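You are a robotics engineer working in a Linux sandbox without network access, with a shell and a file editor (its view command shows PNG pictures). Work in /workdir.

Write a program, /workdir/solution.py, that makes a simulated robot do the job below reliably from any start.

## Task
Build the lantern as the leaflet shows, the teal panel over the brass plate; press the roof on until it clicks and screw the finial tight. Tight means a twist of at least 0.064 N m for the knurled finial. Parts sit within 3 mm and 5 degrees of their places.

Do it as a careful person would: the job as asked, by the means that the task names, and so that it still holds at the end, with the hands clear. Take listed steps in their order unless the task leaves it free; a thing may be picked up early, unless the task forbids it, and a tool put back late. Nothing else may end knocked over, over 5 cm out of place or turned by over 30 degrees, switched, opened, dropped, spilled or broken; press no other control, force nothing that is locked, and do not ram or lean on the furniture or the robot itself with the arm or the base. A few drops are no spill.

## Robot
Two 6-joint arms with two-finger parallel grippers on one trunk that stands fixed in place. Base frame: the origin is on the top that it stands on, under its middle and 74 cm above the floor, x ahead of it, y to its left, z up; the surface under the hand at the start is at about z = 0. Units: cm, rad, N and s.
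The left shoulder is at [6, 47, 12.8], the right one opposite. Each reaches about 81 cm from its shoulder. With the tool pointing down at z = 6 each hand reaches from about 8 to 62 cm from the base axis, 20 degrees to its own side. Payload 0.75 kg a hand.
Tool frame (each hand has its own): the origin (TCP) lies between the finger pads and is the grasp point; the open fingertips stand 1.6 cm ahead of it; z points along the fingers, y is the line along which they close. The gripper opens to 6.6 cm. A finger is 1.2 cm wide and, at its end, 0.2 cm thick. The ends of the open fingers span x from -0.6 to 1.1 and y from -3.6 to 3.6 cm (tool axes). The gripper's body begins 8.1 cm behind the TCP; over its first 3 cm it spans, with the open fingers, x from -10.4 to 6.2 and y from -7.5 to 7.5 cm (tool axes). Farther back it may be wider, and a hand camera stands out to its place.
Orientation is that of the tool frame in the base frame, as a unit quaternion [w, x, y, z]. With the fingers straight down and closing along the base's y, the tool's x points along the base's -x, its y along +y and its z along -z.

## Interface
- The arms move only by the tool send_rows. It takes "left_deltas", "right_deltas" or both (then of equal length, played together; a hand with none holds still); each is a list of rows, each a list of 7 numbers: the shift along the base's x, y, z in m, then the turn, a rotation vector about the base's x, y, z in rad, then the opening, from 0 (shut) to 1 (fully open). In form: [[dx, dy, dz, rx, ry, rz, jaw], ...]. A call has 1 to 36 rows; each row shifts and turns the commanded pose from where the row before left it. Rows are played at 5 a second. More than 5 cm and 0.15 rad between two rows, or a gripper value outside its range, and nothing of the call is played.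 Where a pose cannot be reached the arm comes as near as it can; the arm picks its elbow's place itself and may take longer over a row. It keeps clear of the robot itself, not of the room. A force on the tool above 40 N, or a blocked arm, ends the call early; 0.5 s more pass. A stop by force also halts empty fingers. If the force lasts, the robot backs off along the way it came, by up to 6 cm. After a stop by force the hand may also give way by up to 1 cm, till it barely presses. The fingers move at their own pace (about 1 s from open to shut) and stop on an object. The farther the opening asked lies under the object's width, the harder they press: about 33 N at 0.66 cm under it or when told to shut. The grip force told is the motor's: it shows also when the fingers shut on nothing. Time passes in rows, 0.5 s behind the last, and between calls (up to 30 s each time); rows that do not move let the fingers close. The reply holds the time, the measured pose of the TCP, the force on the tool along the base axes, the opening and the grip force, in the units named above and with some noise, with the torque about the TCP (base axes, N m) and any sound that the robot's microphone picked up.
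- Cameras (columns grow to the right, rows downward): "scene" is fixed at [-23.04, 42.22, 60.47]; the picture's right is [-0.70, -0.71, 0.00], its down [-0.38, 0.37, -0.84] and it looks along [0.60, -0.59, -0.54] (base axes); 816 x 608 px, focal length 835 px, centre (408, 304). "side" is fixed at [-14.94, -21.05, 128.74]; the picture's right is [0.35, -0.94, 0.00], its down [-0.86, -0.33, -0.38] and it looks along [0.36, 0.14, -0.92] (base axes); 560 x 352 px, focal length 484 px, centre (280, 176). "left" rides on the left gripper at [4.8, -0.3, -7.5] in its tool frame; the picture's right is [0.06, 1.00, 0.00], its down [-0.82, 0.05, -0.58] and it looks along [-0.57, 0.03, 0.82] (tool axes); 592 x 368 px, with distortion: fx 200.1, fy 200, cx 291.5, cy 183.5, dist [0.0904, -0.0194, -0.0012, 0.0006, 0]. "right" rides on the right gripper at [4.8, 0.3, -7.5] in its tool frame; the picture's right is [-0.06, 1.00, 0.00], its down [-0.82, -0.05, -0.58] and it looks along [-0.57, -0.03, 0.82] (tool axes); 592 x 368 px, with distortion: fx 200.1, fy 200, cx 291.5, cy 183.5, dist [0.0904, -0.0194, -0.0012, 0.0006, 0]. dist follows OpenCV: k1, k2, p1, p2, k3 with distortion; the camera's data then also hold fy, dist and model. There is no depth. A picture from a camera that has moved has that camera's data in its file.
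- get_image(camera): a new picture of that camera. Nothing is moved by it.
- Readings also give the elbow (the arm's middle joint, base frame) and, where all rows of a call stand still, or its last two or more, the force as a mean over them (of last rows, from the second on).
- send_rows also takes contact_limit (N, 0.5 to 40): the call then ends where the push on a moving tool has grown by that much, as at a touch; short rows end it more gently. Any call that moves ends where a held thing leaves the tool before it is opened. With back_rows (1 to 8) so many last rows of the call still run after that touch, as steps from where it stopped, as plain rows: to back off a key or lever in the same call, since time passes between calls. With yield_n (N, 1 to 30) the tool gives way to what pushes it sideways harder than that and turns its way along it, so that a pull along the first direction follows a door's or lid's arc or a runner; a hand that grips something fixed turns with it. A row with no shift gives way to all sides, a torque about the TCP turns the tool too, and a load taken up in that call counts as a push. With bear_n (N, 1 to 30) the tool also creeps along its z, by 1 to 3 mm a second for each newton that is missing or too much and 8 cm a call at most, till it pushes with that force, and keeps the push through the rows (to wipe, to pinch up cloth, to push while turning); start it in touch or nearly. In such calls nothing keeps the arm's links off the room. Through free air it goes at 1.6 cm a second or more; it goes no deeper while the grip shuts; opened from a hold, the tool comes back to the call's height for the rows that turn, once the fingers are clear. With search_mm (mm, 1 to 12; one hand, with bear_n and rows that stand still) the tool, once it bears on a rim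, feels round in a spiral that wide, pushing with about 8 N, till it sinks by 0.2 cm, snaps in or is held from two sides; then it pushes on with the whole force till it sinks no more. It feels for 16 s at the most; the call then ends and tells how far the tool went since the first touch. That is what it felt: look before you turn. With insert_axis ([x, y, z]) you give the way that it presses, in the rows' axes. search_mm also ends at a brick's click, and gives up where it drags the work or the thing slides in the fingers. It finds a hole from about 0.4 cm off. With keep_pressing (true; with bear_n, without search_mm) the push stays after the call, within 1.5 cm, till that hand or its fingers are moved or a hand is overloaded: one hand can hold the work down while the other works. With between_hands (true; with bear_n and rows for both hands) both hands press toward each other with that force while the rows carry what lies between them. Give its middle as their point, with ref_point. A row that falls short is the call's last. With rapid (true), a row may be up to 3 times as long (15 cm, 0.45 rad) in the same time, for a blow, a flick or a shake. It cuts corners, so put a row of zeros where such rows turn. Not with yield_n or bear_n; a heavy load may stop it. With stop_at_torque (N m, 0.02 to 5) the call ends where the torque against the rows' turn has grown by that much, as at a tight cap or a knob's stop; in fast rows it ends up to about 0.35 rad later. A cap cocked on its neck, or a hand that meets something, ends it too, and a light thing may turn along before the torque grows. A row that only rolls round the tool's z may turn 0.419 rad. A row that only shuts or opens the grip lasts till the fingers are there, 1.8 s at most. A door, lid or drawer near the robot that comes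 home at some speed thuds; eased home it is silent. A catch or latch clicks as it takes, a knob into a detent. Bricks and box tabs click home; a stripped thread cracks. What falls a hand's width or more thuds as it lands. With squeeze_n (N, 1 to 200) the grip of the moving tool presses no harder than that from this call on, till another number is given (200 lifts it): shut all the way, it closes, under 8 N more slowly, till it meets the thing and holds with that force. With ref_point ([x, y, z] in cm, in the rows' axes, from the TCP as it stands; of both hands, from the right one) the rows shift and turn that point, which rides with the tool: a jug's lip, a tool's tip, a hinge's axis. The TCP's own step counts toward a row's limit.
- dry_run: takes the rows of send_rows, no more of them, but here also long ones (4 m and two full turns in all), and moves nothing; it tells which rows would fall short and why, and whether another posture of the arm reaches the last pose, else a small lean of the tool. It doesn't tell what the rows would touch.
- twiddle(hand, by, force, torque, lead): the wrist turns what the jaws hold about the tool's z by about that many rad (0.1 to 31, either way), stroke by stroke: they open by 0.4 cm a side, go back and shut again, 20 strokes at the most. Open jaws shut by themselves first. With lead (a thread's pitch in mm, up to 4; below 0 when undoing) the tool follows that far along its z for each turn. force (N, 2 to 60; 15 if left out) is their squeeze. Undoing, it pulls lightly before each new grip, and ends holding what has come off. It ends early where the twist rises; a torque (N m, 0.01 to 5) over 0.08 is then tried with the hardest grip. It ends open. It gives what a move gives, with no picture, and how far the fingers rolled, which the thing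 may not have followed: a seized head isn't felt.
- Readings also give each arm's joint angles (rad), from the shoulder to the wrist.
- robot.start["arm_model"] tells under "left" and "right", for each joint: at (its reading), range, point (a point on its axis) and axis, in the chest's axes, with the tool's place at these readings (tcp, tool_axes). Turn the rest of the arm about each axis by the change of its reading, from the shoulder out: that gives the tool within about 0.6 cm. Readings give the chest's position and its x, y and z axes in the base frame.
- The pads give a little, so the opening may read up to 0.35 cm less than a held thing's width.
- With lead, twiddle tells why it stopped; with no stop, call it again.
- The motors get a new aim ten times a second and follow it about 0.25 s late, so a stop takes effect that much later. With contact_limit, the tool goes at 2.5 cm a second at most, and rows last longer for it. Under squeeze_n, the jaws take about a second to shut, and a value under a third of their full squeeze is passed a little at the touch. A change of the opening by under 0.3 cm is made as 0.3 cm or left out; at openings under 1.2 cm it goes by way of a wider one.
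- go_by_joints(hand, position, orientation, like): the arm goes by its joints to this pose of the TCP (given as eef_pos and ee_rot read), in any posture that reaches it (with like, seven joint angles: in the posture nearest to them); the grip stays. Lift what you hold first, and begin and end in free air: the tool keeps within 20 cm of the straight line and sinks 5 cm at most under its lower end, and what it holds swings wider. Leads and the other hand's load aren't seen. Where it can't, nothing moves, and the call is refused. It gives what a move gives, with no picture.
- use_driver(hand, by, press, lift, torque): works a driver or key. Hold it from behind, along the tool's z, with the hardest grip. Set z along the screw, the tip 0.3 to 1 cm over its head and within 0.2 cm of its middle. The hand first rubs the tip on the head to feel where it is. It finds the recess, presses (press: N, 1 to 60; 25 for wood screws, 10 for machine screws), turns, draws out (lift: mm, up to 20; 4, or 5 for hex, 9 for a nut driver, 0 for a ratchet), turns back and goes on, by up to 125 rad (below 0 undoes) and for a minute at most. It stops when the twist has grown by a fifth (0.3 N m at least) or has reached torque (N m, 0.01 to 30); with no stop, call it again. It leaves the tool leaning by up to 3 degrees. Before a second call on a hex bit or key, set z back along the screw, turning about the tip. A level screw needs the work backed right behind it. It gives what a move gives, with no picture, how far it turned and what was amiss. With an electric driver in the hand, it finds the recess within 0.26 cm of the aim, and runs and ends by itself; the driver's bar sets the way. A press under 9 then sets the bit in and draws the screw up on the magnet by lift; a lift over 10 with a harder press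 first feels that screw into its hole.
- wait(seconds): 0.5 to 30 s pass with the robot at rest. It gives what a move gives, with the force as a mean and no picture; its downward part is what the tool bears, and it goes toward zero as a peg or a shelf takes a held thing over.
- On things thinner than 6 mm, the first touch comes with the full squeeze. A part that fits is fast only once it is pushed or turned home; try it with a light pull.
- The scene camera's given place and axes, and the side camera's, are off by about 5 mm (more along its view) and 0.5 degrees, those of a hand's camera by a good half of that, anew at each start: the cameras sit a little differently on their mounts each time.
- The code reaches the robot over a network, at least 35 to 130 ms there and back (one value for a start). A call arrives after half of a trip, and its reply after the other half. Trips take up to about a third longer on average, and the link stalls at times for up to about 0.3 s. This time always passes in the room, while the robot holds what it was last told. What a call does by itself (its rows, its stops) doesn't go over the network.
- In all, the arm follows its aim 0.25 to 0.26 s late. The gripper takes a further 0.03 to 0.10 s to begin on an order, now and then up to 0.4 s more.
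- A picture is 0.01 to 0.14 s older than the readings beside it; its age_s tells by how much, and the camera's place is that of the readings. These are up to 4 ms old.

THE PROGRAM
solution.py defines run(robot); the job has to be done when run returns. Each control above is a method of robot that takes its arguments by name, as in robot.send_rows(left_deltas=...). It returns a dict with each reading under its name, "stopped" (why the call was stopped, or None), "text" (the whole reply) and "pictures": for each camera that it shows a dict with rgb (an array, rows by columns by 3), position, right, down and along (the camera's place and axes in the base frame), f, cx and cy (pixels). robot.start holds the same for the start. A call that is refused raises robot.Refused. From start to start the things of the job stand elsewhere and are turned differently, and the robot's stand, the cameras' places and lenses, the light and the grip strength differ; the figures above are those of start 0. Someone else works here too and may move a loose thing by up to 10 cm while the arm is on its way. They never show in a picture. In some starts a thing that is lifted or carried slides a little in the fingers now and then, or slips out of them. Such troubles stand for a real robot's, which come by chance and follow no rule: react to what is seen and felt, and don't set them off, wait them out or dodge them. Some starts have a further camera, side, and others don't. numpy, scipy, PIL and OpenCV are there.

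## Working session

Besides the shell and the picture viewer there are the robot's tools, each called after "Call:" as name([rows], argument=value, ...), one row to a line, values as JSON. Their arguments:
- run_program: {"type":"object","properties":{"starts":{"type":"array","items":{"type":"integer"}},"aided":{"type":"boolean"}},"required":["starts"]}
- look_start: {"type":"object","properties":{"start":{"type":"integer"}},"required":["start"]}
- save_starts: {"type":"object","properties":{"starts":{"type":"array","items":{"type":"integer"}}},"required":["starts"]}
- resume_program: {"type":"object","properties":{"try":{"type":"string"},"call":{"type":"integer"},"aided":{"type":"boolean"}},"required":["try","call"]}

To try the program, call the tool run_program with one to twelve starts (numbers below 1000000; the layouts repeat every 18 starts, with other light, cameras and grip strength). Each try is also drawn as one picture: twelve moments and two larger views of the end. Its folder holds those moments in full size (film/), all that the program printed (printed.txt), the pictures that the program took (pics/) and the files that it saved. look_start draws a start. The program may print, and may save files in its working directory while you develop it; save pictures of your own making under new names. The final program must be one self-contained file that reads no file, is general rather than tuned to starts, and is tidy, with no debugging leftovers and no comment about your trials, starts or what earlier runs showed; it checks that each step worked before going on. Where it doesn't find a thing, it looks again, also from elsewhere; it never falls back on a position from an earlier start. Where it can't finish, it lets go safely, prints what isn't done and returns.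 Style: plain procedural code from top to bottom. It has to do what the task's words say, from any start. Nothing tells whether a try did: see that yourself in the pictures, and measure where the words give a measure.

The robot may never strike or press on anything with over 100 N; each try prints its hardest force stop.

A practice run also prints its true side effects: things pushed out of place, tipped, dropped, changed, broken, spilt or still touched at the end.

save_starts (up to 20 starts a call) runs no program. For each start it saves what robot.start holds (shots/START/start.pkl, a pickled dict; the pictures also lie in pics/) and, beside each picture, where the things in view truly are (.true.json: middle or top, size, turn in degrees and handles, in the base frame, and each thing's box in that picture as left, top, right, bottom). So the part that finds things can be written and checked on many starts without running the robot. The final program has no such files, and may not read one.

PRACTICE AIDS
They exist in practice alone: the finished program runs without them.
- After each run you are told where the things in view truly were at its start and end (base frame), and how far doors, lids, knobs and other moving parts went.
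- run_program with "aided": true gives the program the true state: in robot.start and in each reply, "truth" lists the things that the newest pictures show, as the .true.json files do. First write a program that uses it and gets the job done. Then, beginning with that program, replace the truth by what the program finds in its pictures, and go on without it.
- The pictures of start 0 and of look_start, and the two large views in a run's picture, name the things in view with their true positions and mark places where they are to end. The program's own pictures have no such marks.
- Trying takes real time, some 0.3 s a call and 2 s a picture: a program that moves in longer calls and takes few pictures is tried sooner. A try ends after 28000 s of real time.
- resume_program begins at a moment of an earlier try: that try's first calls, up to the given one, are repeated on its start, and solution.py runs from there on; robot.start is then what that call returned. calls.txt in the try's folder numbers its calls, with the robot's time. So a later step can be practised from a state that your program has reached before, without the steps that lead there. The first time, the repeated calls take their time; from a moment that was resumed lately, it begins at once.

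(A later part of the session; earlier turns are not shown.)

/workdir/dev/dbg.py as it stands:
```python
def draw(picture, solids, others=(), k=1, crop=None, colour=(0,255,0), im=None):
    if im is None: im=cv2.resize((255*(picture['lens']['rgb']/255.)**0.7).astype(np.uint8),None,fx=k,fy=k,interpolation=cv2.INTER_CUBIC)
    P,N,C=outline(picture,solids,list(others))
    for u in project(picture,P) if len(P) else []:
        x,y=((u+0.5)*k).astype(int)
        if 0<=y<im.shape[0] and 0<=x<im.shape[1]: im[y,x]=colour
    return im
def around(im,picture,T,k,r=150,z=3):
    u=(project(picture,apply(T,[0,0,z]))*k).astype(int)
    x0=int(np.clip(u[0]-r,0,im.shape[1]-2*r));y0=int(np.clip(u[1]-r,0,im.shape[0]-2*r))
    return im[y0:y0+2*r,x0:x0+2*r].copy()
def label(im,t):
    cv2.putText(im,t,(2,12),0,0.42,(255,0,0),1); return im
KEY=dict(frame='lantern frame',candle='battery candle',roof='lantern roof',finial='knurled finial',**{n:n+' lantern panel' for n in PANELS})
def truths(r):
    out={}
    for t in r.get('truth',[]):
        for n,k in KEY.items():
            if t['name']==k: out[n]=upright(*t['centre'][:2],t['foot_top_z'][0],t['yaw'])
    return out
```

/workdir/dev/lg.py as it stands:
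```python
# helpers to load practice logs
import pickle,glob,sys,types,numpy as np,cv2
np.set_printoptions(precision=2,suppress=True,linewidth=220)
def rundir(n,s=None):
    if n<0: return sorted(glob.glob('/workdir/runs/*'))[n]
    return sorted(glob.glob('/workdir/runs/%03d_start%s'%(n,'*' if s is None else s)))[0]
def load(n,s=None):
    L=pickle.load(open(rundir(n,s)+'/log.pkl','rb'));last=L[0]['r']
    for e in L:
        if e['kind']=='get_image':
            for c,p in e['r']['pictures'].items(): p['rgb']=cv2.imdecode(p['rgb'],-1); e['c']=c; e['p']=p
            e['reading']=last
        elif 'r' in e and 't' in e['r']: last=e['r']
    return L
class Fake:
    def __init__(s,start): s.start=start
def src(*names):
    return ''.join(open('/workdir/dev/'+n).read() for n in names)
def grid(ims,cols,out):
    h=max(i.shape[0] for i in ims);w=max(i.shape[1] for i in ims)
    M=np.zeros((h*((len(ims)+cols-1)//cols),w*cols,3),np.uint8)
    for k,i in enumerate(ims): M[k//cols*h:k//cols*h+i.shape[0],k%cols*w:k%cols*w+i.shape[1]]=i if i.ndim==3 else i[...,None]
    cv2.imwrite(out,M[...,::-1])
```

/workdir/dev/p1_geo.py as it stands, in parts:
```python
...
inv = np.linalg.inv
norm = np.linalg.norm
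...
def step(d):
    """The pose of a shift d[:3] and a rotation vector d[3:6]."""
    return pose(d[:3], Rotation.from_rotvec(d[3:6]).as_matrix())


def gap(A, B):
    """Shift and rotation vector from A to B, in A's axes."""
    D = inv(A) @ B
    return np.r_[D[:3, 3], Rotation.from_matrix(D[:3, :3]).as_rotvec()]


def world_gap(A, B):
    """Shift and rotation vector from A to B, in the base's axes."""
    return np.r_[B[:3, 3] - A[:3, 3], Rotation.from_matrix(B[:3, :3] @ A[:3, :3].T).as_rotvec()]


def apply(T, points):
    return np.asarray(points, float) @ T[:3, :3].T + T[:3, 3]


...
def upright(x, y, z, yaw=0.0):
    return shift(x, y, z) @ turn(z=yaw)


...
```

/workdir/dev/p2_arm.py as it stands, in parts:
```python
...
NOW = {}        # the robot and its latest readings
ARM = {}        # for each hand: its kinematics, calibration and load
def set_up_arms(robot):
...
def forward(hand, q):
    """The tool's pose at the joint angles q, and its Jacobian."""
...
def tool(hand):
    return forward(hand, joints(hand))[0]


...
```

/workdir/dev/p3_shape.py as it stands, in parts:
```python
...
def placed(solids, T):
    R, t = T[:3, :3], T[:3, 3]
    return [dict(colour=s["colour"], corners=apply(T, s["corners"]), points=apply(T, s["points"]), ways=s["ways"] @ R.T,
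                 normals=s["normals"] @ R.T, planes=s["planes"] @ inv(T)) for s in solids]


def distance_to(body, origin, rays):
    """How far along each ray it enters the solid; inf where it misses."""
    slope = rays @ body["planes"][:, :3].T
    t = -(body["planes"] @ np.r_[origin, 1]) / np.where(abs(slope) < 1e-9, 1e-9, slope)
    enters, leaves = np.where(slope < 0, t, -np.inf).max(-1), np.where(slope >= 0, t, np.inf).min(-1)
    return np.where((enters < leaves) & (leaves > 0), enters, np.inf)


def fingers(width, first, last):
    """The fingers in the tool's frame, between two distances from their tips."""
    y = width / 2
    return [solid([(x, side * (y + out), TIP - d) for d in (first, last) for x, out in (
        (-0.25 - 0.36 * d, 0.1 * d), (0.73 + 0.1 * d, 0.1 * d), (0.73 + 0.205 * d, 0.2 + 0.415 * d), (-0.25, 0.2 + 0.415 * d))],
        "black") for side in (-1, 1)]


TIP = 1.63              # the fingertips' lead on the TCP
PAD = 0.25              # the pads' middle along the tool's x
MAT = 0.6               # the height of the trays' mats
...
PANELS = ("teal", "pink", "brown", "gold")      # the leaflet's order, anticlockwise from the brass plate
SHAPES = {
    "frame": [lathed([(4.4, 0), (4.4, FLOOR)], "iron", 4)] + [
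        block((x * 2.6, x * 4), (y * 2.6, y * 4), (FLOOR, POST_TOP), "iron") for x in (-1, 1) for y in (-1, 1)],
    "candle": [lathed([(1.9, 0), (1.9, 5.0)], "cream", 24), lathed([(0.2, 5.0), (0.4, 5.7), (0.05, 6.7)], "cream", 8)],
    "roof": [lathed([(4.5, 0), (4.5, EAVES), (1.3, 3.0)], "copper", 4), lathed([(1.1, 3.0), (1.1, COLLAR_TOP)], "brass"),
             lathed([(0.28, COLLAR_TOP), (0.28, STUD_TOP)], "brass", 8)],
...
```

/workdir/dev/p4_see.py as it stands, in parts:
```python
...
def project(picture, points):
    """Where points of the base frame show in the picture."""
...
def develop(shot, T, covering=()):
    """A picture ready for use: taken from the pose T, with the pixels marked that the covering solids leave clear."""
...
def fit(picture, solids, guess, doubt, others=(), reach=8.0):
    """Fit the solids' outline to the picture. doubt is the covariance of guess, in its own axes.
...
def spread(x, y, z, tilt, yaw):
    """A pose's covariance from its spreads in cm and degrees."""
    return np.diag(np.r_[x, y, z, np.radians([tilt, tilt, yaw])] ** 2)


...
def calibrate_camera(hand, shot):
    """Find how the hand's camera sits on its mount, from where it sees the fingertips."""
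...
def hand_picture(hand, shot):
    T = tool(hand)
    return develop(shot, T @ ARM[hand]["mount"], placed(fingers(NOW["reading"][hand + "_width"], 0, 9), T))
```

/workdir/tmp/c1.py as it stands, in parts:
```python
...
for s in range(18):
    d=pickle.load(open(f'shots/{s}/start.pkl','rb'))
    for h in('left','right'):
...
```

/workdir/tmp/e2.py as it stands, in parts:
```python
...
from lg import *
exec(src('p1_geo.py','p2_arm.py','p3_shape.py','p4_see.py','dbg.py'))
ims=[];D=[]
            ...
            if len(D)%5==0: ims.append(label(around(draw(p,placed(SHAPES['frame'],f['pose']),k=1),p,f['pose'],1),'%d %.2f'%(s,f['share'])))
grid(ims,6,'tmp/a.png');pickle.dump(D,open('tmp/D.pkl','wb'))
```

View /workdir/tmp/a.png

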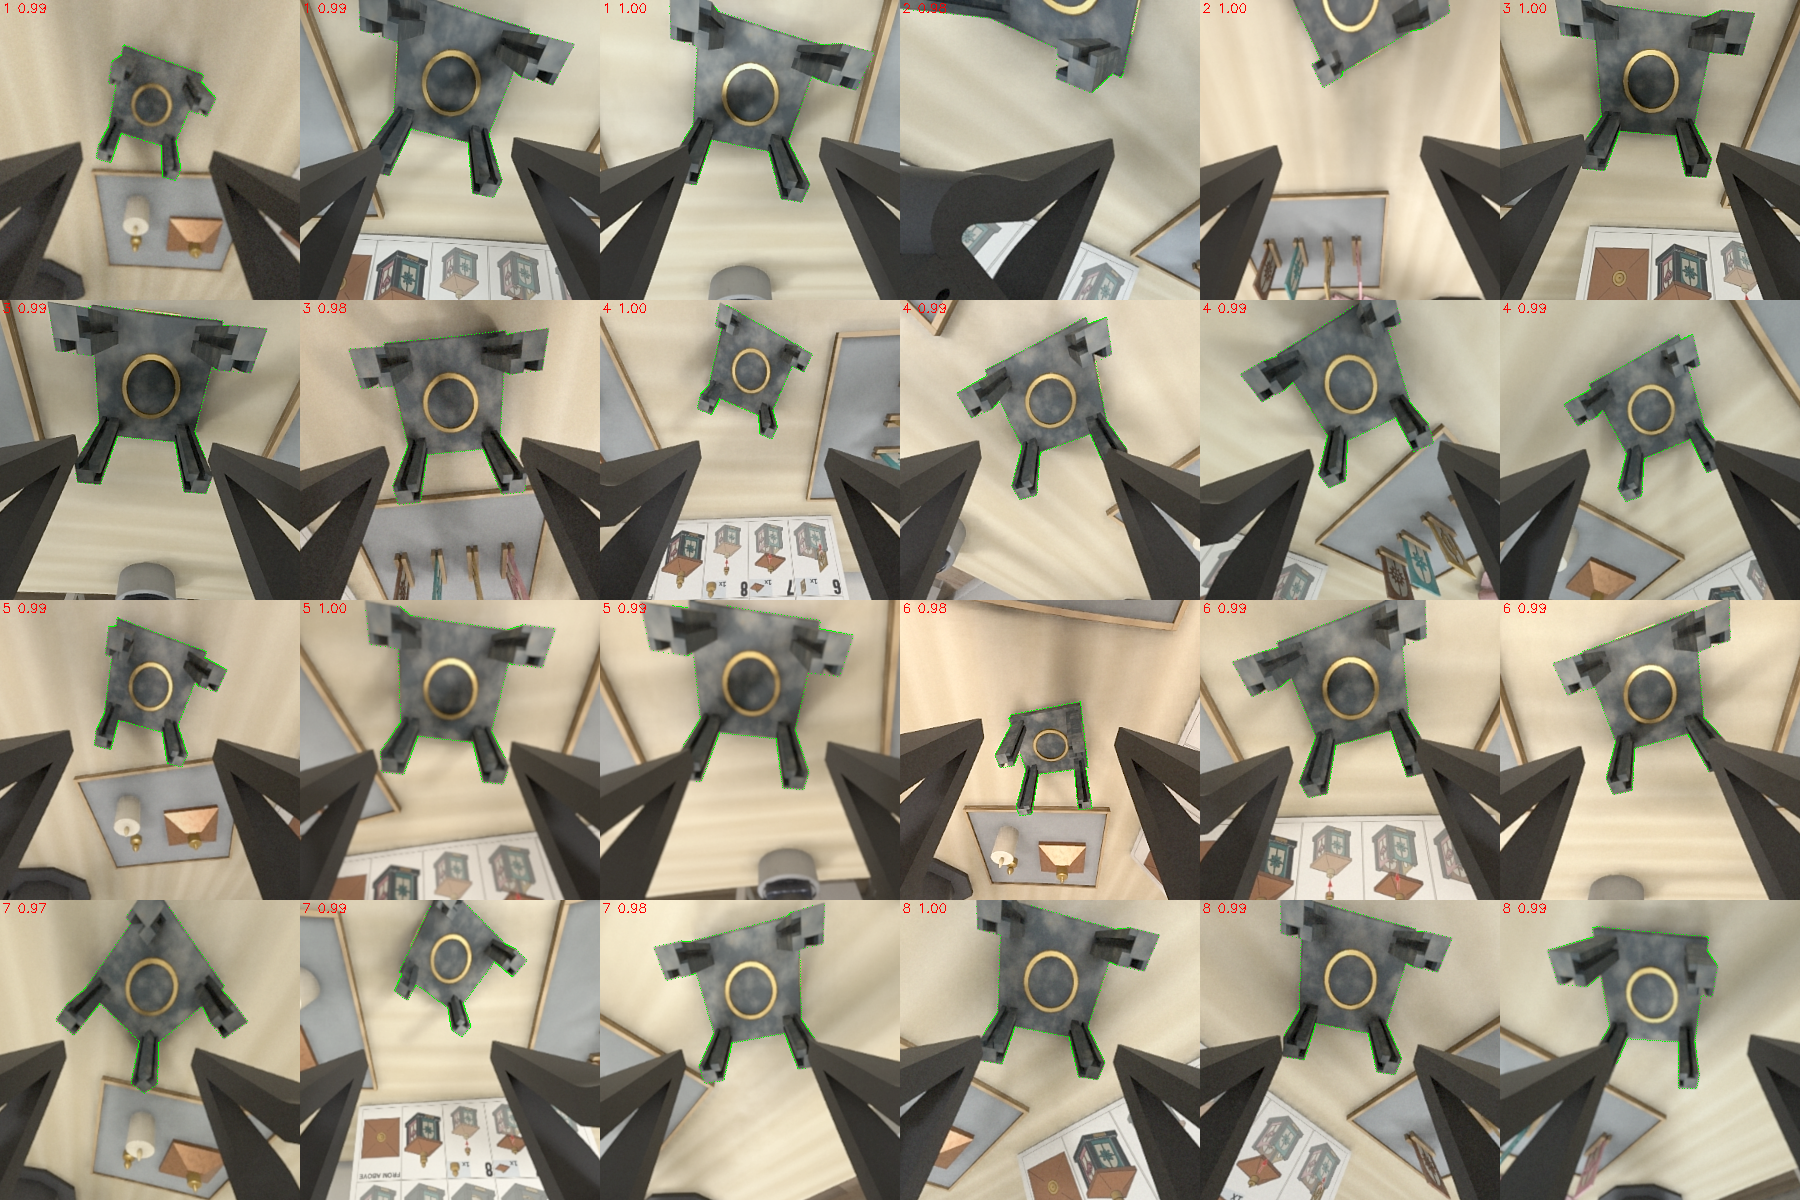

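```bash
cd /workdir; cat > tmp/e3.py <<'EOF'
import sys;sys.path.insert(0,'dev')
from lg import *
exec(src('p1_geo.py','p2_arm.py'))
from scipy.optimize import least_squares
D=[d for d in pickle.load(open('tmp/D.pkl','rb')) if d['f']['count']>200]
keys=sorted({(d['s'],d['h']) for d in D})
set_up_arms(Fake(pickle.load(open('shots/1/start.pkl','rb'))))
A={}
for s in range(1,9):
    set_up_arms(Fake(pickle.load(open(f'shots/{s}/start.pkl','rb'))));A[s]={h:dict(ARM[h]) for h in ARM}
W=np.array([1,1,1,57.3*.25,57.3*.25,57.3*.25])/0.05
def res(x,raw=False):
    c=step(x[:6]);O=x[6:6+6*len(keys)].reshape(-1,6);F=x[6+6*len(keys):].reshape(-1,3);out=[]
    for d in D:
        ARM.update(A[d['s']]);k=keys.index((d['s'],d['h']));f=F[d['s']-1]
        true=d['T']@upright(f[0],f[1],0,f[2])@inv(d['T'])@d['true']
        out.append(world_gap(forward(d['h'],d['q']+O[k])[0]@c,true))
    if raw: return np.array(out)
    return np.r_[(np.array(out)*W).ravel(),O.ravel()/0.1,(F/[.03,.03,.3]).ravel(),x[5]/0.002]
r=least_squares(res,np.zeros(6+6*len(keys)+24),loss='soft_l1',max_nfev=8)
x=r.x;print('common',x[:3],np.degrees(x[3:6]))
O=np.degrees(x[6:6+6*len(keys)].reshape(-1,6));R=res(x,True)*[1,1,1,57.3,57.3,57.3]
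for k,o in zip(keys,O): print(k,o,R[[ (d['s'],d['h'])==k for d in D]].std(0))
print(O.std(0),O.mean(0));print(np.corrcoef(O.T));print(R.std(0))
EOF
time python tmp/e3.py
```

```text
common [ 0.01  0.   -0.  ] [0.23 0.05 0.45]
(1, 'left') [-0.36 -0.16  0.22  1.07  0.18 -0.27] [0.08 0.07 0.04 0.1  0.1  0.11]
(1, 'right') [ 0.47  0.08 -0.3  -1.37 -0.1  -0.88] [0.07 0.06 0.04 0.15 0.15 0.21]
(2, 'left') [-0.3  -0.07  0.33  0.08  0.58 -0.33] [0.04 0.1  0.05 0.4  0.22 0.27]
(2, 'right') [ 0.43  0.   -0.24 -0.49 -0.22 -0.44] [0.08 0.03 0.06 0.49 0.13 0.09]
(3, 'left') [-0.33 -0.07 -0.04 -0.02  0.5  -0.02] [0.09 0.07 0.02 0.14 0.08 0.05]
(3, 'right') [-0.8  -0.24  0.47  0.43  1.16  0.89] [0.06 0.07 0.03 0.18 0.14 0.07]
(4, 'left') [-0.45  0.07  0.41 -0.54  0.99 -0.9 ] [0.08 0.07 0.02 0.18 0.15 0.06]
(4, 'right') [ 0.62  0.24 -0.43  1.14 -0.89  0.06] [0.07 0.05 0.05 0.47 0.43 0.1 ]
(5, 'left') [ 1.03 -0.2  -0.31 -0.12 -0.82 -0.57] [0.07 0.05 0.03 0.05 0.04 0.06]
(5, 'right') [-0.75 -0.36  0.27  0.69  0.78  0.9 ] [0.08 0.06 0.07 0.14 0.11 0.08]
(6, 'left') [-0.64 -0.34  0.36  0.32  0.84 -0.67] [0.06 0.07 0.05 0.09 0.09 0.11]
(6, 'right') [ 0.72  0.33 -0.45 -1.27 -0.45 -0.76] [0.09 0.05 0.04 0.21 0.17 0.13]
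(7, 'left') [-0.47 -1.26  0.7   1.39  0.98  0.85] [0.04 0.06 0.03 0.37 0.43 0.46]
(7, 'right') [ 0.85  0.35 -0.62 -1.12 -0.59 -0.67] [0.09 0.07 0.05 0.43 0.62 0.26]
(8, 'left') [ 0.47 -0.06 -0.4  -0.77 -0.18  0.86] [0.08 0.06 0.04 0.14 0.16 0.24]
(8, 'right') [-0.06 -0.11 -0.13  1.12 -0.19  0.58] [0.07 0.04 0.11 0.37 0.28 0.18]
[0.6  0.36 0.39 0.88 0.66 0.66] [ 0.03 -0.11 -0.01  0.03  0.16 -0.09]
[[ 1.    0.55 -0.9  -0.53 -0.93 -0.41]
 [ 0.55  1.   -0.73 -0.61 -0.58 -0.54]
 [-0.9  -0.73  1.    0.55  0.92  0.32]
 [-0.53 -0.61  0.55  1.    0.3   0.59]
 [-0.93 -0.58  0.92  0.3   1.    0.31]
 [-0.41 -0.54  0.32  0.59  0.31  1.  ]]
[0.09 0.08 0.18 1.28 1.7  1.49]
real	0m45.655s
user	0m43.899s
sys	0m0.186s
```

```bash
cd /workdir; python - <<'EOF'
s=open('tmp/e3.py').read()
s=s.replace("r=least_squares(res,np.zeros(6+6*len(keys)+24),loss='soft_l1',max_nfev=8)\nx=r.x;","""x=np.zeros(6+6*len(keys)+24)
for it in range(4):
    r0=res(x)
    if it<2: J=np.stack([(res(x+e*1e-5)-r0)/1e-5 for e in np.eye(len(x))],1)
    w=np.ones(len(r0)) if it<2 else 1/np.sqrt(1+(r0/2)**2)
    x=x-np.linalg.lstsq(J*w[:,None],r0*w,rcond=None)[0]
""")
s+="\nfor d,r in zip(D,R):\n    if (d['s'],d['h']) in[(7,'left'),(7,'right'),(4,'right'),(1,'left')]: print(d['s'],d['h'],d['q'],r)\n"
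open('tmp/e3.py','w').write(s)
EOF
time python tmp/e3.py
```

```text
common [ 0.1  -0.01 -0.08] [ 0.03 -0.02  0.01]
(1, 'left') [-0.81 -0.55  0.57  2.31 -0.24 -1.01] [0.04 0.03 0.04 0.19 0.1  0.04]
(1, 'right') [ 1.25  0.9  -0.83 -3.53  0.44 -1.1 ] [0.02 0.03 0.03 0.12 0.11 0.04]
(2, 'left') [-0.56  0.43 -0.48  0.67  1.4  -2.16] [0.04 0.07 0.05 0.28 0.24 0.23]
(2, 'right') [ 0.5   0.06 -0.16 -0.88 -0.32 -0.93] [0.03 0.03 0.06 0.34 0.06 0.05]
(3, 'left') [-0.34  0.54 -1.    0.02  1.13 -0.57] [0.03 0.04 0.02 0.07 0.06 0.05]
(3, 'right') [-0.98  0.58 -0.92  1.01  2.09  2.59] [0.03 0.03 0.02 0.16 0.24 0.06]
(4, 'left') [-0.48  0.77 -0.65 -0.65  1.9  -5.03] [0.02 0.04 0.02 0.08 0.09 0.07]
(4, 'right') [ 0.25 -1.17  2.24  2.12 -3.72 -0.23] [0.03 0.09 0.07 0.33 0.28 0.06]
(5, 'left') [ 0.92 -1.9   2.89  0.21 -3.88 -1.78] [0.03 0.08 0.04 0.19 0.11 0.07]
(5, 'right') [-1.04  0.31 -0.79  1.53  1.62  4.94] [0.04 0.03 0.07 0.21 0.12 0.05]
(6, 'left') [-1.2   0.82 -1.63  1.98  2.39 -1.79] [0.03 0.03 0.04 0.17 0.11 0.06]
(6, 'right') [ 1.3   0.19 -0.06 -2.67 -1.07 -0.07] [0.03 0.02 0.03 0.1  0.1  0.04]
(7, 'left') [-2.6  -1.52  1.55  6.64  0.32 -0.25] [0.04 0.04 0.04 0.32 0.34 0.12]
(7, 'right') [ 1.91  0.36  0.11 -4.13 -1.46  0.49] [0.04 0.02 0.05 0.34 0.53 0.09]
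(8, 'left') [ 0.94  0.33 -0.07 -2.89 -0.49  1.29] [0.03 0.01 0.03 0.12 0.11 0.08]
(8, 'right') [-0.65 -0.43  0.66  2.79 -1.74  0.64] [0.06 0.06 0.11 0.24 0.16 0.07]
[1.14 0.83 1.2  2.67 1.86 2.12] [-0.1  -0.02  0.09  0.28 -0.1  -0.31]
[[ 1.    0.16  0.09 -0.9  -0.5  -0.07]
 [ 0.16  1.   -0.95 -0.54  0.72  0.01]
 [ 0.09 -0.95  1.    0.31 -0.86 -0.08]
 [-0.9  -0.54  0.31  1.    0.08  0.07]
 [-0.5   0.72 -0.86  0.08  1.    0.01]
 [-0.07  0.01 -0.08  0.07  0.01  1.  ]]
[0.04 0.05 0.05 0.22 0.22 0.08]
1 left [ 1.07  0.72  0.49 -0.    1.92  1.07] [ 0.05  0.07  0.04 -0.43 -0.06  0.05]
1 left [ 1.09  0.75  0.74 -0.    1.65  1.09] [-0.05 -0.03  0.02 -0.18 -0.11  0.02]
1 left [1.1  0.86 0.55 0.02 1.74 0.33] [-0.05 -0.01 -0.08 -0.13  0.   -0.01]
1 left [ 1.13  0.86  0.58  0.01  1.72 -0.45] [-0.01  0.02 -0.08  0.    0.09  0.04]
1 left [ 1.1   0.72  0.62  0.01  1.8  -0.47] [0.07 0.02 0.   0.17 0.08 0.03]
1 left [ 1.13  0.74  0.72  0.03  1.67 -1.22] [ 0.03  0.01  0.02  0.09  0.07 -0.03]
1 left [ 1.13  0.73  0.82  0.02  1.62 -2.  ] [-0.02 -0.03  0.02  0.18  0.01 -0.03]
1 left [1.09 0.78 0.65 0.02 1.76 1.87] [-0.02  0.   -0.   -0.07 -0.2  -0.06]
4 right [ 1.15  0.69  0.56 -0.    1.89  1.15] [-0.06 -0.23 -0.1   0.38 -0.23 -0.08]
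4 right [ 1.15  0.63  0.98 -0.    1.54  1.15] [ 0.    0.    0.04  0.45 -0.23  0.02]
4 right [1.15 0.66 0.88 0.02 1.6  0.37] [-0.02 -0.04 -0.04  0.31  0.15  0.04]
4 right [ 1.18  0.67  0.89  0.01  1.59 -0.39] [-0.02 -0.02 -0.05 -0.05  0.28  0.06]
4 right [ 1.17  0.56  0.95 -0.    1.65 -0.41] [ 0.02 -0.    0.17 -0.04  0.28 -0.06]
4 right [ 1.19  0.61  0.98  0.03  1.56 -1.17] [ 0.02  0.03  0.01 -0.32  0.19 -0.04]
4 right [ 1.19  0.6   1.04  0.02  1.52 -1.95] [ 0.02  0.09  0.02 -0.55 -0.27  0.09]
4 right [1.14 0.61 0.96 0.02 1.62 1.93] [ 0.   -0.02 -0.02  0.22 -0.5  -0.02]
7 left [ 1.11  0.53  0.83 -0.    1.78  1.11] [ 0.01  0.1  -0.03  0.24 -0.3   0.28]
7 left [1.11 0.52 1.19 0.   1.45 1.11] [ 0.03 -0.    0.05  0.18 -0.26  0.02]
7 left [1.11 0.54 1.1  0.02 1.51 0.33] [-0.03  0.01  0.   -0.18 -0.23 -0.03]
7 left [ 1.14  0.54  1.11  0.02  1.5  -0.43] [-0.    0.    0.01 -0.35  0.05  0.02]
7 left [ 1.12  0.45  1.13  0.    1.58 -0.45] [ 0.05 -0.03  0.03 -0.23  0.05  0.08]
7 left [ 1.16  0.49  1.18  0.02  1.47 -1.2 ] [-0.02  0.02  0.   -0.28  0.49 -0.03]
7 left [ 1.16  0.48  1.23  0.02  1.45 -1.99] [-0.07 -0.05 -0.03  0.07  0.72 -0.14]
7 left [1.1  0.49 1.16 0.02 1.52 1.87] [ 0.02  0.   -0.07  0.66  0.07 -0.11]
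7 right [ 1.13  0.65  0.62 -0.    1.87  1.12] [-0.03  0.04  0.02  0.03 -0.67  0.02]
7 right [1.15 0.72 0.81 0.   1.61 1.15] [ 0.    0.01  0.01  0.01 -0.66  0.1 ]
7 right [1.16 0.78 0.68 0.02 1.68 0.37] [ 0.06 -0.03  0.    0.31 -0.23 -0.04]
7 right [ 1.18  0.78  0.69  0.02  1.68 -0.39] [-0.05 -0.01  0.03  0.13  0.44  0.16]
7 right [ 1.17  0.67  0.75  0.    1.74 -0.41] [-0.05  0.01  0.04  0.33  0.3  -0.05]
7 right [ 1.19  0.71  0.79  0.03  1.64 -1.16] [ 0.06 -0.01 -0.06 -0.26  0.6  -0.14]
7 right [ 1.2   0.69  0.89  0.02  1.58 -1.94] [ 0.04 -0.02 -0.11 -0.73  0.47 -0.08]
7 right [1.14 0.73 0.74 0.03 1.73 1.92] [-0.02  0.03  0.01 -0.41 -0.65  0.06]
real	0m13.770s
user	0m13.480s
sys	0m0.170s
```

```bash
cd /workdir
python - <<'EOF'
s=open('dev/p3_shape.py').read()
s=s.replace("(-0.25 - 0.36 * d, 0.1 * d), (0.73 + 0.1 * d, 0.1 * d), (0.73 + 0.205 * d, 0.2 + 0.415 * d), (-0.25, 0.2 + 0.415 * d)","(-0.15 - 0.36 * d, 0.1 * d), (0.83 + 0.1 * d, 0.1 * d), (0.83 + 0.205 * d, 0.2 + 0.415 * d), (-0.15, 0.2 + 0.415 * d)")
s=s.replace("TIP = 1.63 ","TIP = 1.6  ").replace("PAD = 0.25","PAD = 0.35")
open('dev/p3_shape.py','w').write(s)
EOF
echo "pickle.dump({k:np.radians(o) for k,o in zip(keys,O)},open('tmp/O.pkl','wb'))" >> tmp/e3.py; python tmp/e2.py >/dev/null; python tmp/e3.py | head -1
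cat > tmp/e4.py <<'EOF'
import sys;sys.path.insert(0,'dev')
from lg import *
exec(src('p1_geo.py','p2_arm.py','p3_shape.py','p4_see.py','dbg.py'))
O=pickle.load(open('tmp/O.pkl','rb'))
V=[]
for s in range(1,9):
    L=load(9,s);set_up_arms(Fake(L[0]['r']))
    for h in('left','right'):
        NOW['reading']=L[0]['r'];calibrate_camera(h,L[0]['r']['pictures'][h]);ARM[h]['offset']=O[s,h]
        for e in [e for e in L if e['kind']=='get_image' and e['c']==h]:
            NOW['reading']=e['reading'];p=hand_picture(h,e['p'])
            V.append(dict(s=s,h=h,shot=e['p'],pose=p['pose'],tool=tool(h),width=NOW['reading'][h+'_width'],truth=truths(e['r'])))
pickle.dump(V,open('tmp/V.pkl','wb'))
EOF
python tmp/e4.py
cat > tmp/e5.py <<'EOF'
import sys;sys.path.insert(0,'dev')
from lg import *
exec(src('p1_geo.py','p2_arm.py','p3_shape.py','p4_see.py','dbg.py'))
V=pickle.load(open('tmp/V.pkl','rb'))
from collections import defaultdict
C=defaultdict(list);ims=defaultdict(list);E=defaultdict(list)
for v in V:
    p=develop(v['shot'],v['pose'],placed(fingers(v['width'],0,9),v['tool']));T=v['truth']
    W={n:placed(SHAPES[n],T[n]) for n in T}
    for n in T:
        if norm(T[n][:2,3]-v['tool'][:2,3])>13: continue
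        others=[b for m in W if m!=n for b in W[m]]
        f=fit(p,SHAPES[n],T[n],spread(.3,.3,.2,2 if n in PANELS else .5,1),others,reach=4)
        if f['count']<25: continue
        E[n].append(np.r_[gap(T[n],f['pose'])*[1,1,1,57,57,57],f['share'],f['count']])
        S=placed(SHAPES[n],f['pose'])
        uv=project(p,np.vstack([b['points'] for b in S]));x0,y0=np.clip(uv.min(0).astype(int)-5,0,None);x1,y1=np.minimum(uv.max(0).astype(int)+5,[592,368])
        g=np.stack(np.meshgrid(np.arange(x0,x1),np.arange(y0,y1)),-1).astype(np.float32)
        l=p['lens'];d=cv2.undistortPoints(g.reshape(-1,1,2),np.array([[l['f'],0,l['cx']],[0,l['fy'],l['cy']],[0,0,1]]),np.array(l['dist'])).reshape(*g.shape)
        rays=np.dstack([d,np.ones(d.shape[:2])])@p['pose'][:3,:3].T
        dep=np.stack([distance_to(b,p['pose'][:3,3],rays) for b in S+others]);idn=np.where(np.isfinite(dep.min(0)),dep.argmin(0),-1)
        for c in {b['colour'] for b in S}:
            m=np.isin(idn,[i for i,b in enumerate(S) if b['colour']==c])&(p['clear'][y0:y1,x0:x1]>0)
            if n in PANELS:
                loc=apply(inv(f['pose']),p['pose'][:3,3]+rays*np.minimum(dep.min(0),99)[...,None]);m&=(loc[...,2]>1.5)
                m2=m&((abs(loc[...,0])>2.4)|(loc[...,2]>7.3))
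                m=cv2.erode(m.astype(np.uint8),np.ones((3,3)))>0;m&=m2
            else: m=cv2.erode(m.astype(np.uint8),np.ones((5,5)))>0
            t=p['tones'][y0:y1,x0:x1][m]
            if len(t)>10 and f['share']>0.6: C[n+':'+c].append(t[np.random.choice(len(t),60)])
        k=int(np.clip(150/np.ptp(uv,axis=0).max(),1,3))
        ims[n].append(label(around(draw(p,S,others,k=k),p,f['pose'],k,100),'%d %.2f'%(v['s'],f['share'])))
    C['all'].append(p['tones'][p['clear']>0][::500])
for n in E: print(n,len(E[n]),np.median(E[n],0),np.std(E[n],0))
for c in C:
    t=np.vstack(C[c]);print(c,np.median(t,0),t.std(0),np.percentile(t,[3,97],axis=0).T.ravel(),np.corrcoef(t.T)[[0,0,1],[1,2,2]])
pickle.dump(dict(C),open('tmp/C.pkl','wb'))
grid([i for n in ims if n!='frame' for i in ims[n][::max(1,len(ims[n])//9)][:9]],9,'tmp/a.png')
EOF
time python tmp/e5.py
```

```text
common [ 0.   -0.01 -0.05] [ 0.03 -0.02  0.01]
teal 35 [ -0.03  -0.09   0.05  -0.47   0.09  -0.24   0.92 126.  ] [ 0.22  0.3   0.16  1.7   0.86  0.72  0.13 19.26]
pink 31 [  0.07   0.02   0.     2.23  -0.44   0.27   0.84 142.  ] [ 0.24  0.27  0.12  1.34  1.09  0.62  0.11 14.  ]
gold 39 [ -0.07   0.01  -0.03   2.08   0.15   0.05   0.88 142.  ] [ 0.23  0.26  0.11  1.39  1.2   0.6   0.11 18.13]
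frame 127 [  0.01  -0.01  -0.04   0.02   0.02   0.02   0.99 323.  ] [ 0.06  0.13  0.06  0.21  0.19  0.3   0.02 55.91]
brown 24 [  0.02   0.06  -0.07   2.28  -0.44  -0.16   0.82 142.  ] [ 0.19  0.26  0.14  2.08  1.07  0.86  0.14 20.07]
candle 33 [-0.    0.07 -0.05 -0.01 -0.01  0.    0.96 98.  ] [ 0.12  0.13  0.14  0.13  0.13  0.05  0.13 20.36]
roof 37 [ -0.03   0.04   0.07   0.45  -0.11  -0.12   0.95 209.  ] [ 0.1   0.16  0.18  0.34  0.28  0.49  0.03 31.88]
finial 30 [ 0.01  0.09  0.05 -0.01  0.    0.    0.94 50.5 ] [0.12 0.13 0.12 0.05 0.06 0.03 0.08 8.08]
teal:teal [-0.45  0.04  4.54] [0.12 0.03 0.26] [-0.68 -0.06 -0.03  0.07  4.05  4.99] [-0.28 -0.08  0.55]
pink:pink [0.29 0.07 4.6 ] [0.05 0.03 0.26] [ 0.21  0.38 -0.    0.11  4.15  5.04] [-0.3  -0.73  0.51]
gold:gold [ 0.17 -0.4   4.48] [0.04 0.1  0.3 ] [ 0.11  0.23 -0.6  -0.24  3.96  5.04] [-0.81 -0.6   0.36]
all [ 0.03 -0.09  5.03] [0.09 0.11 0.42] [-0.09  0.25 -0.3   0.08  3.88  5.4 ] [-0.77  0.04 -0.12]
frame:iron [-0.07  0.04  4.23] [0.06 0.12 0.47] [-0.14  0.14 -0.4   0.11  3.05  4.94] [-0.9   0.32 -0.21]
brown:brown [ 0.24 -0.17  4.09] [0.07 0.05 0.29] [ 0.07  0.36 -0.28 -0.09  3.67  4.76] [-0.78 -0.72  0.53]
candle:cream [ 0.03 -0.08  5.2 ] [0.02 0.05 0.31] [-0.02  0.08 -0.2  -0.02  4.44  5.52] [-0.9  -0.5   0.52]
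roof:brass [ 0.22 -0.63  4.66] [0.04 0.08 0.31] [ 0.18  0.34 -0.82 -0.52  3.99  5.08] [-0.85 -0.81  0.77]
roof:copper [ 0.37 -0.36  4.42] [0.04 0.04 0.25] [ 0.27  0.4  -0.42 -0.25  4.09  5.12] [-0.87 -0.68  0.63]
finial:brass [ 0.21 -0.61  4.56] [0.03 0.07 0.25] [ 0.15  0.25 -0.7  -0.45  4.16  5.15] [-0.83 -0.46  0.37]
real	1m19.213s
user	1m14.208s
sys	0m2.397s
```

View /workdir/tmp/a.png

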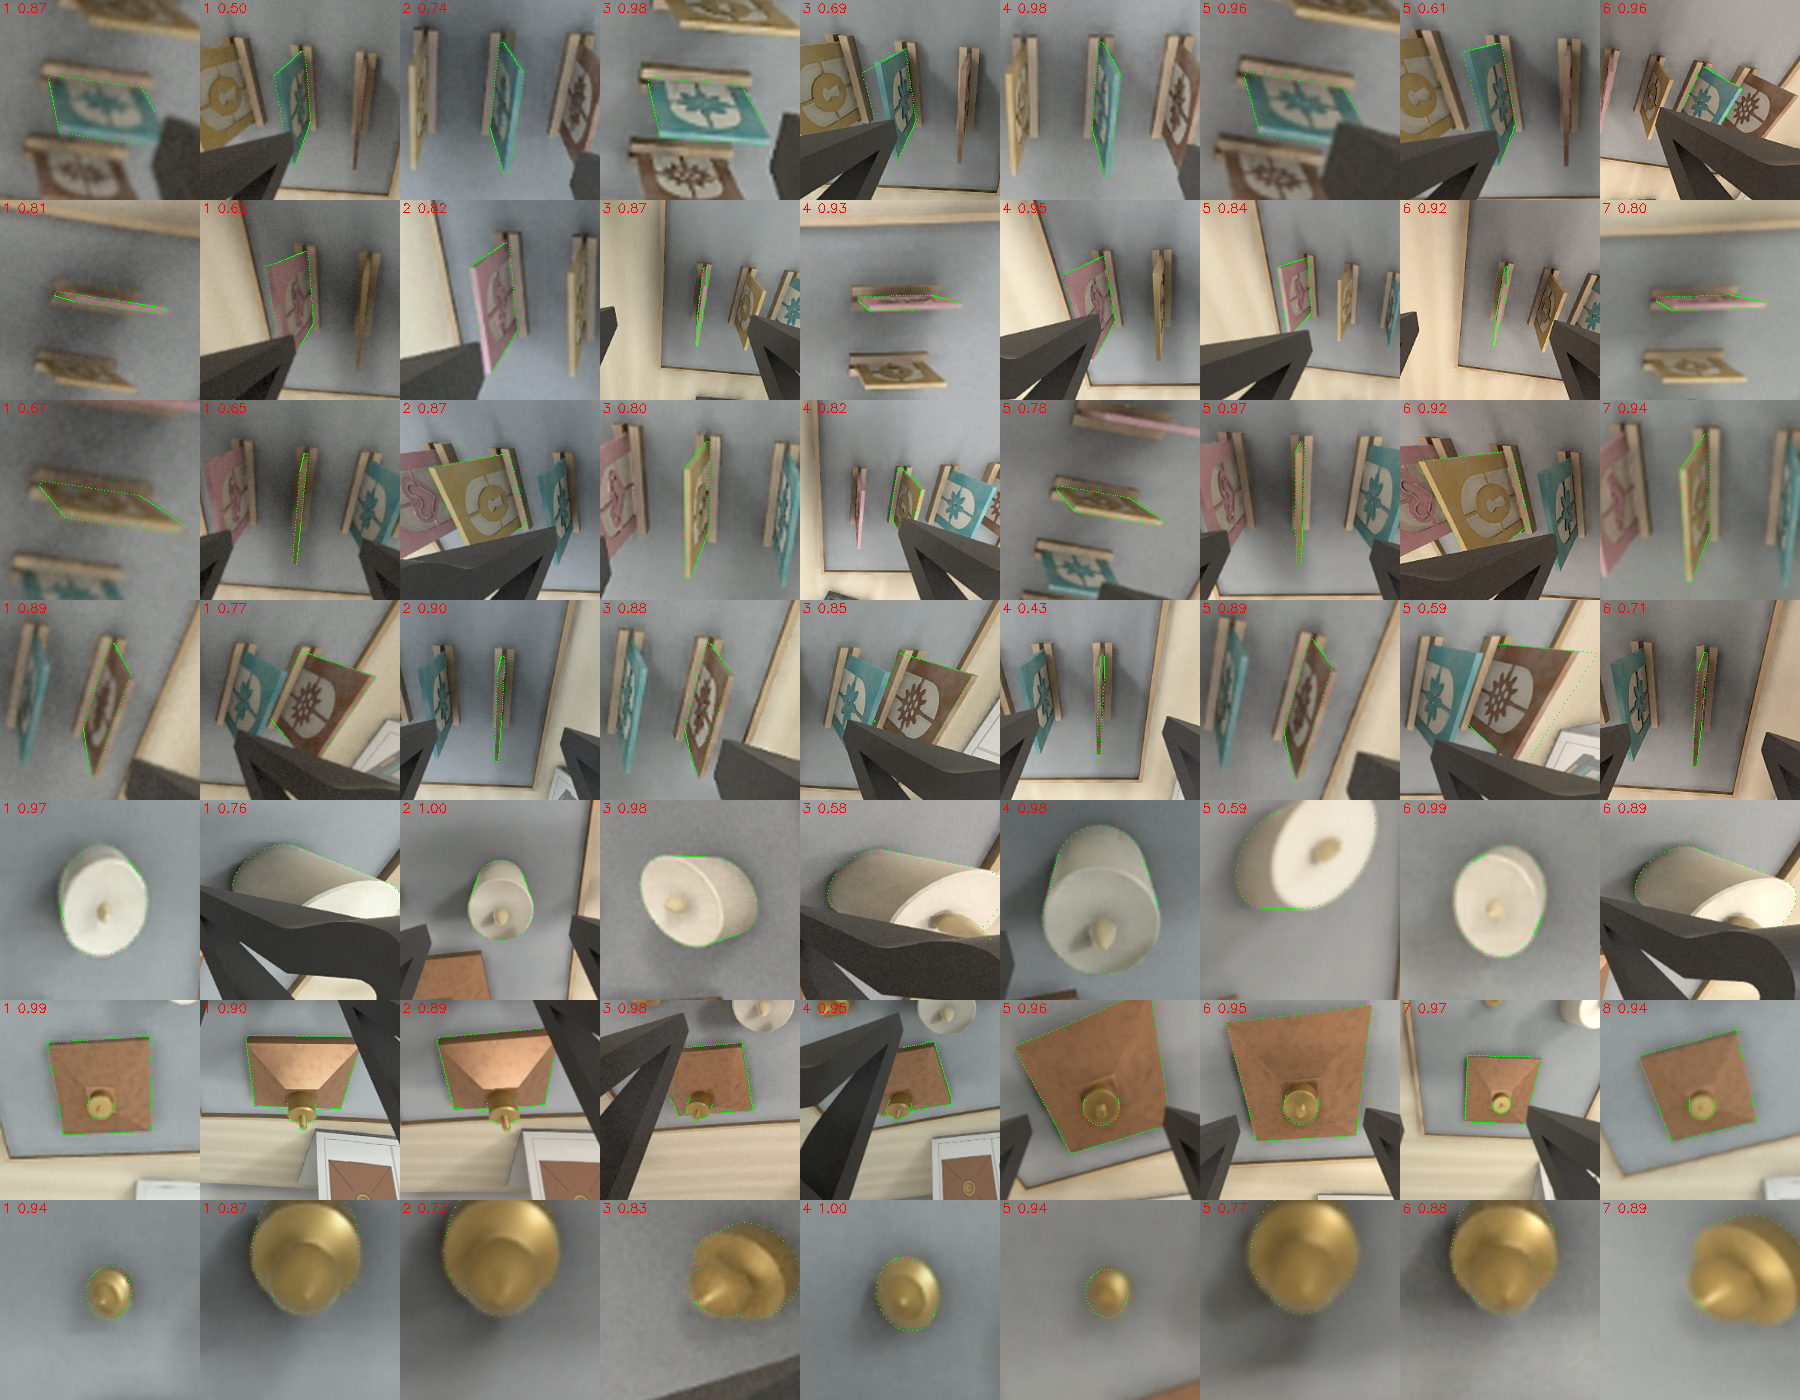

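```bash
cd /workdir; cat > tmp/e6.py <<'EOF'
import sys;sys.path.insert(0,'dev')
from lg import *
C=pickle.load(open('tmp/C.pkl','rb'))
im=np.full((900,1100,3),255,np.uint8)
col={'all':(170,170,170),'teal:teal':(0,150,150),'pink:pink':(255,80,160),'gold:gold':(230,190,0),'frame:iron':(0,0,0),'brown:brown':(110,50,20),'candle:cream':(0,0,255),'roof:brass':(0,200,0),'roof:copper':(255,90,0),'finial:brass':(0,120,0)}
for c in col:
    t=np.vstack(C[c]);t[:,:2]*=np.exp(0.35*(t[:,2:]-4.5))
    for a,b,l in t[:: 1 if c=='all' else max(1,len(t)//1500)]:
        x,y=int(650+a*800),int(150-b*800)
        if 0<=x<1100 and 0<=y<900: im[y,x]=col[c]
    m=np.median(t,0);u=m[:2]/np.linalg.norm(m[:2]);r=t[:,:2]@u;q=t[:,:2]@[-u[1],u[0]]
    print(c,m,'along',np.percentile(r,[5,50,95]),'across',np.percentile(q,[5,95]),'L',np.percentile(t[:,2],[2,50,98]))
for a in np.arange(-.8,.6,.1):
    for b in np.arange(-.9,.2,.1): cv2.drawMarker(im,(int(650+a*800),int(150-b*800)),(255,0,0),0,5)
cv2.imwrite('tmp/a.png',cv2.erode(im,np.ones((2,2)))[...,::-1])
EOF
python tmp/e6.py
```

```text
all [ 0.03 -0.11  5.03] along [-0.11  0.11  0.3 ] across [-0.06  0.09] L [3.74 5.03 5.42]
teal:teal [-0.46  0.04  4.54] along [0.27 0.46 0.67] across [-0.04  0.05] L [4.01 4.54 5.02]
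pink:pink [0.3  0.07 4.6 ] along [0.25 0.31 0.36] across [-0.06  0.05] L [4.12 4.6  5.07]
gold:gold [ 0.17 -0.4   4.48] along [0.31 0.43 0.59] across [-0.04  0.03] L [3.88 4.48 5.05]
frame:iron [-0.06  0.04  4.23] along [-0.29  0.07  0.14] across [-0.03  0.26] L [2.9  4.23 5.02]
brown:brown [ 0.21 -0.14  4.09] along [0.14 0.25 0.35] across [-0.04  0.03] L [3.63 4.09 4.93]
candle:cream [ 0.03 -0.1   5.2 ] along [0.03 0.1  0.19] across [-0.03  0.02] L [4.41 5.2  5.54]
roof:brass [ 0.23 -0.66  4.66] along [0.62 0.7  0.79] across [-0.03  0.05] L [3.96 4.66 5.11]
roof:copper [ 0.36 -0.35  4.42] along [0.42 0.51 0.55] across [-0.02  0.03] L [4.   4.42 5.18]
finial:brass [ 0.22 -0.63  4.56] along [0.52 0.66 0.75] across [-0.03  0.02] L [4.13 4.56 5.19]
```

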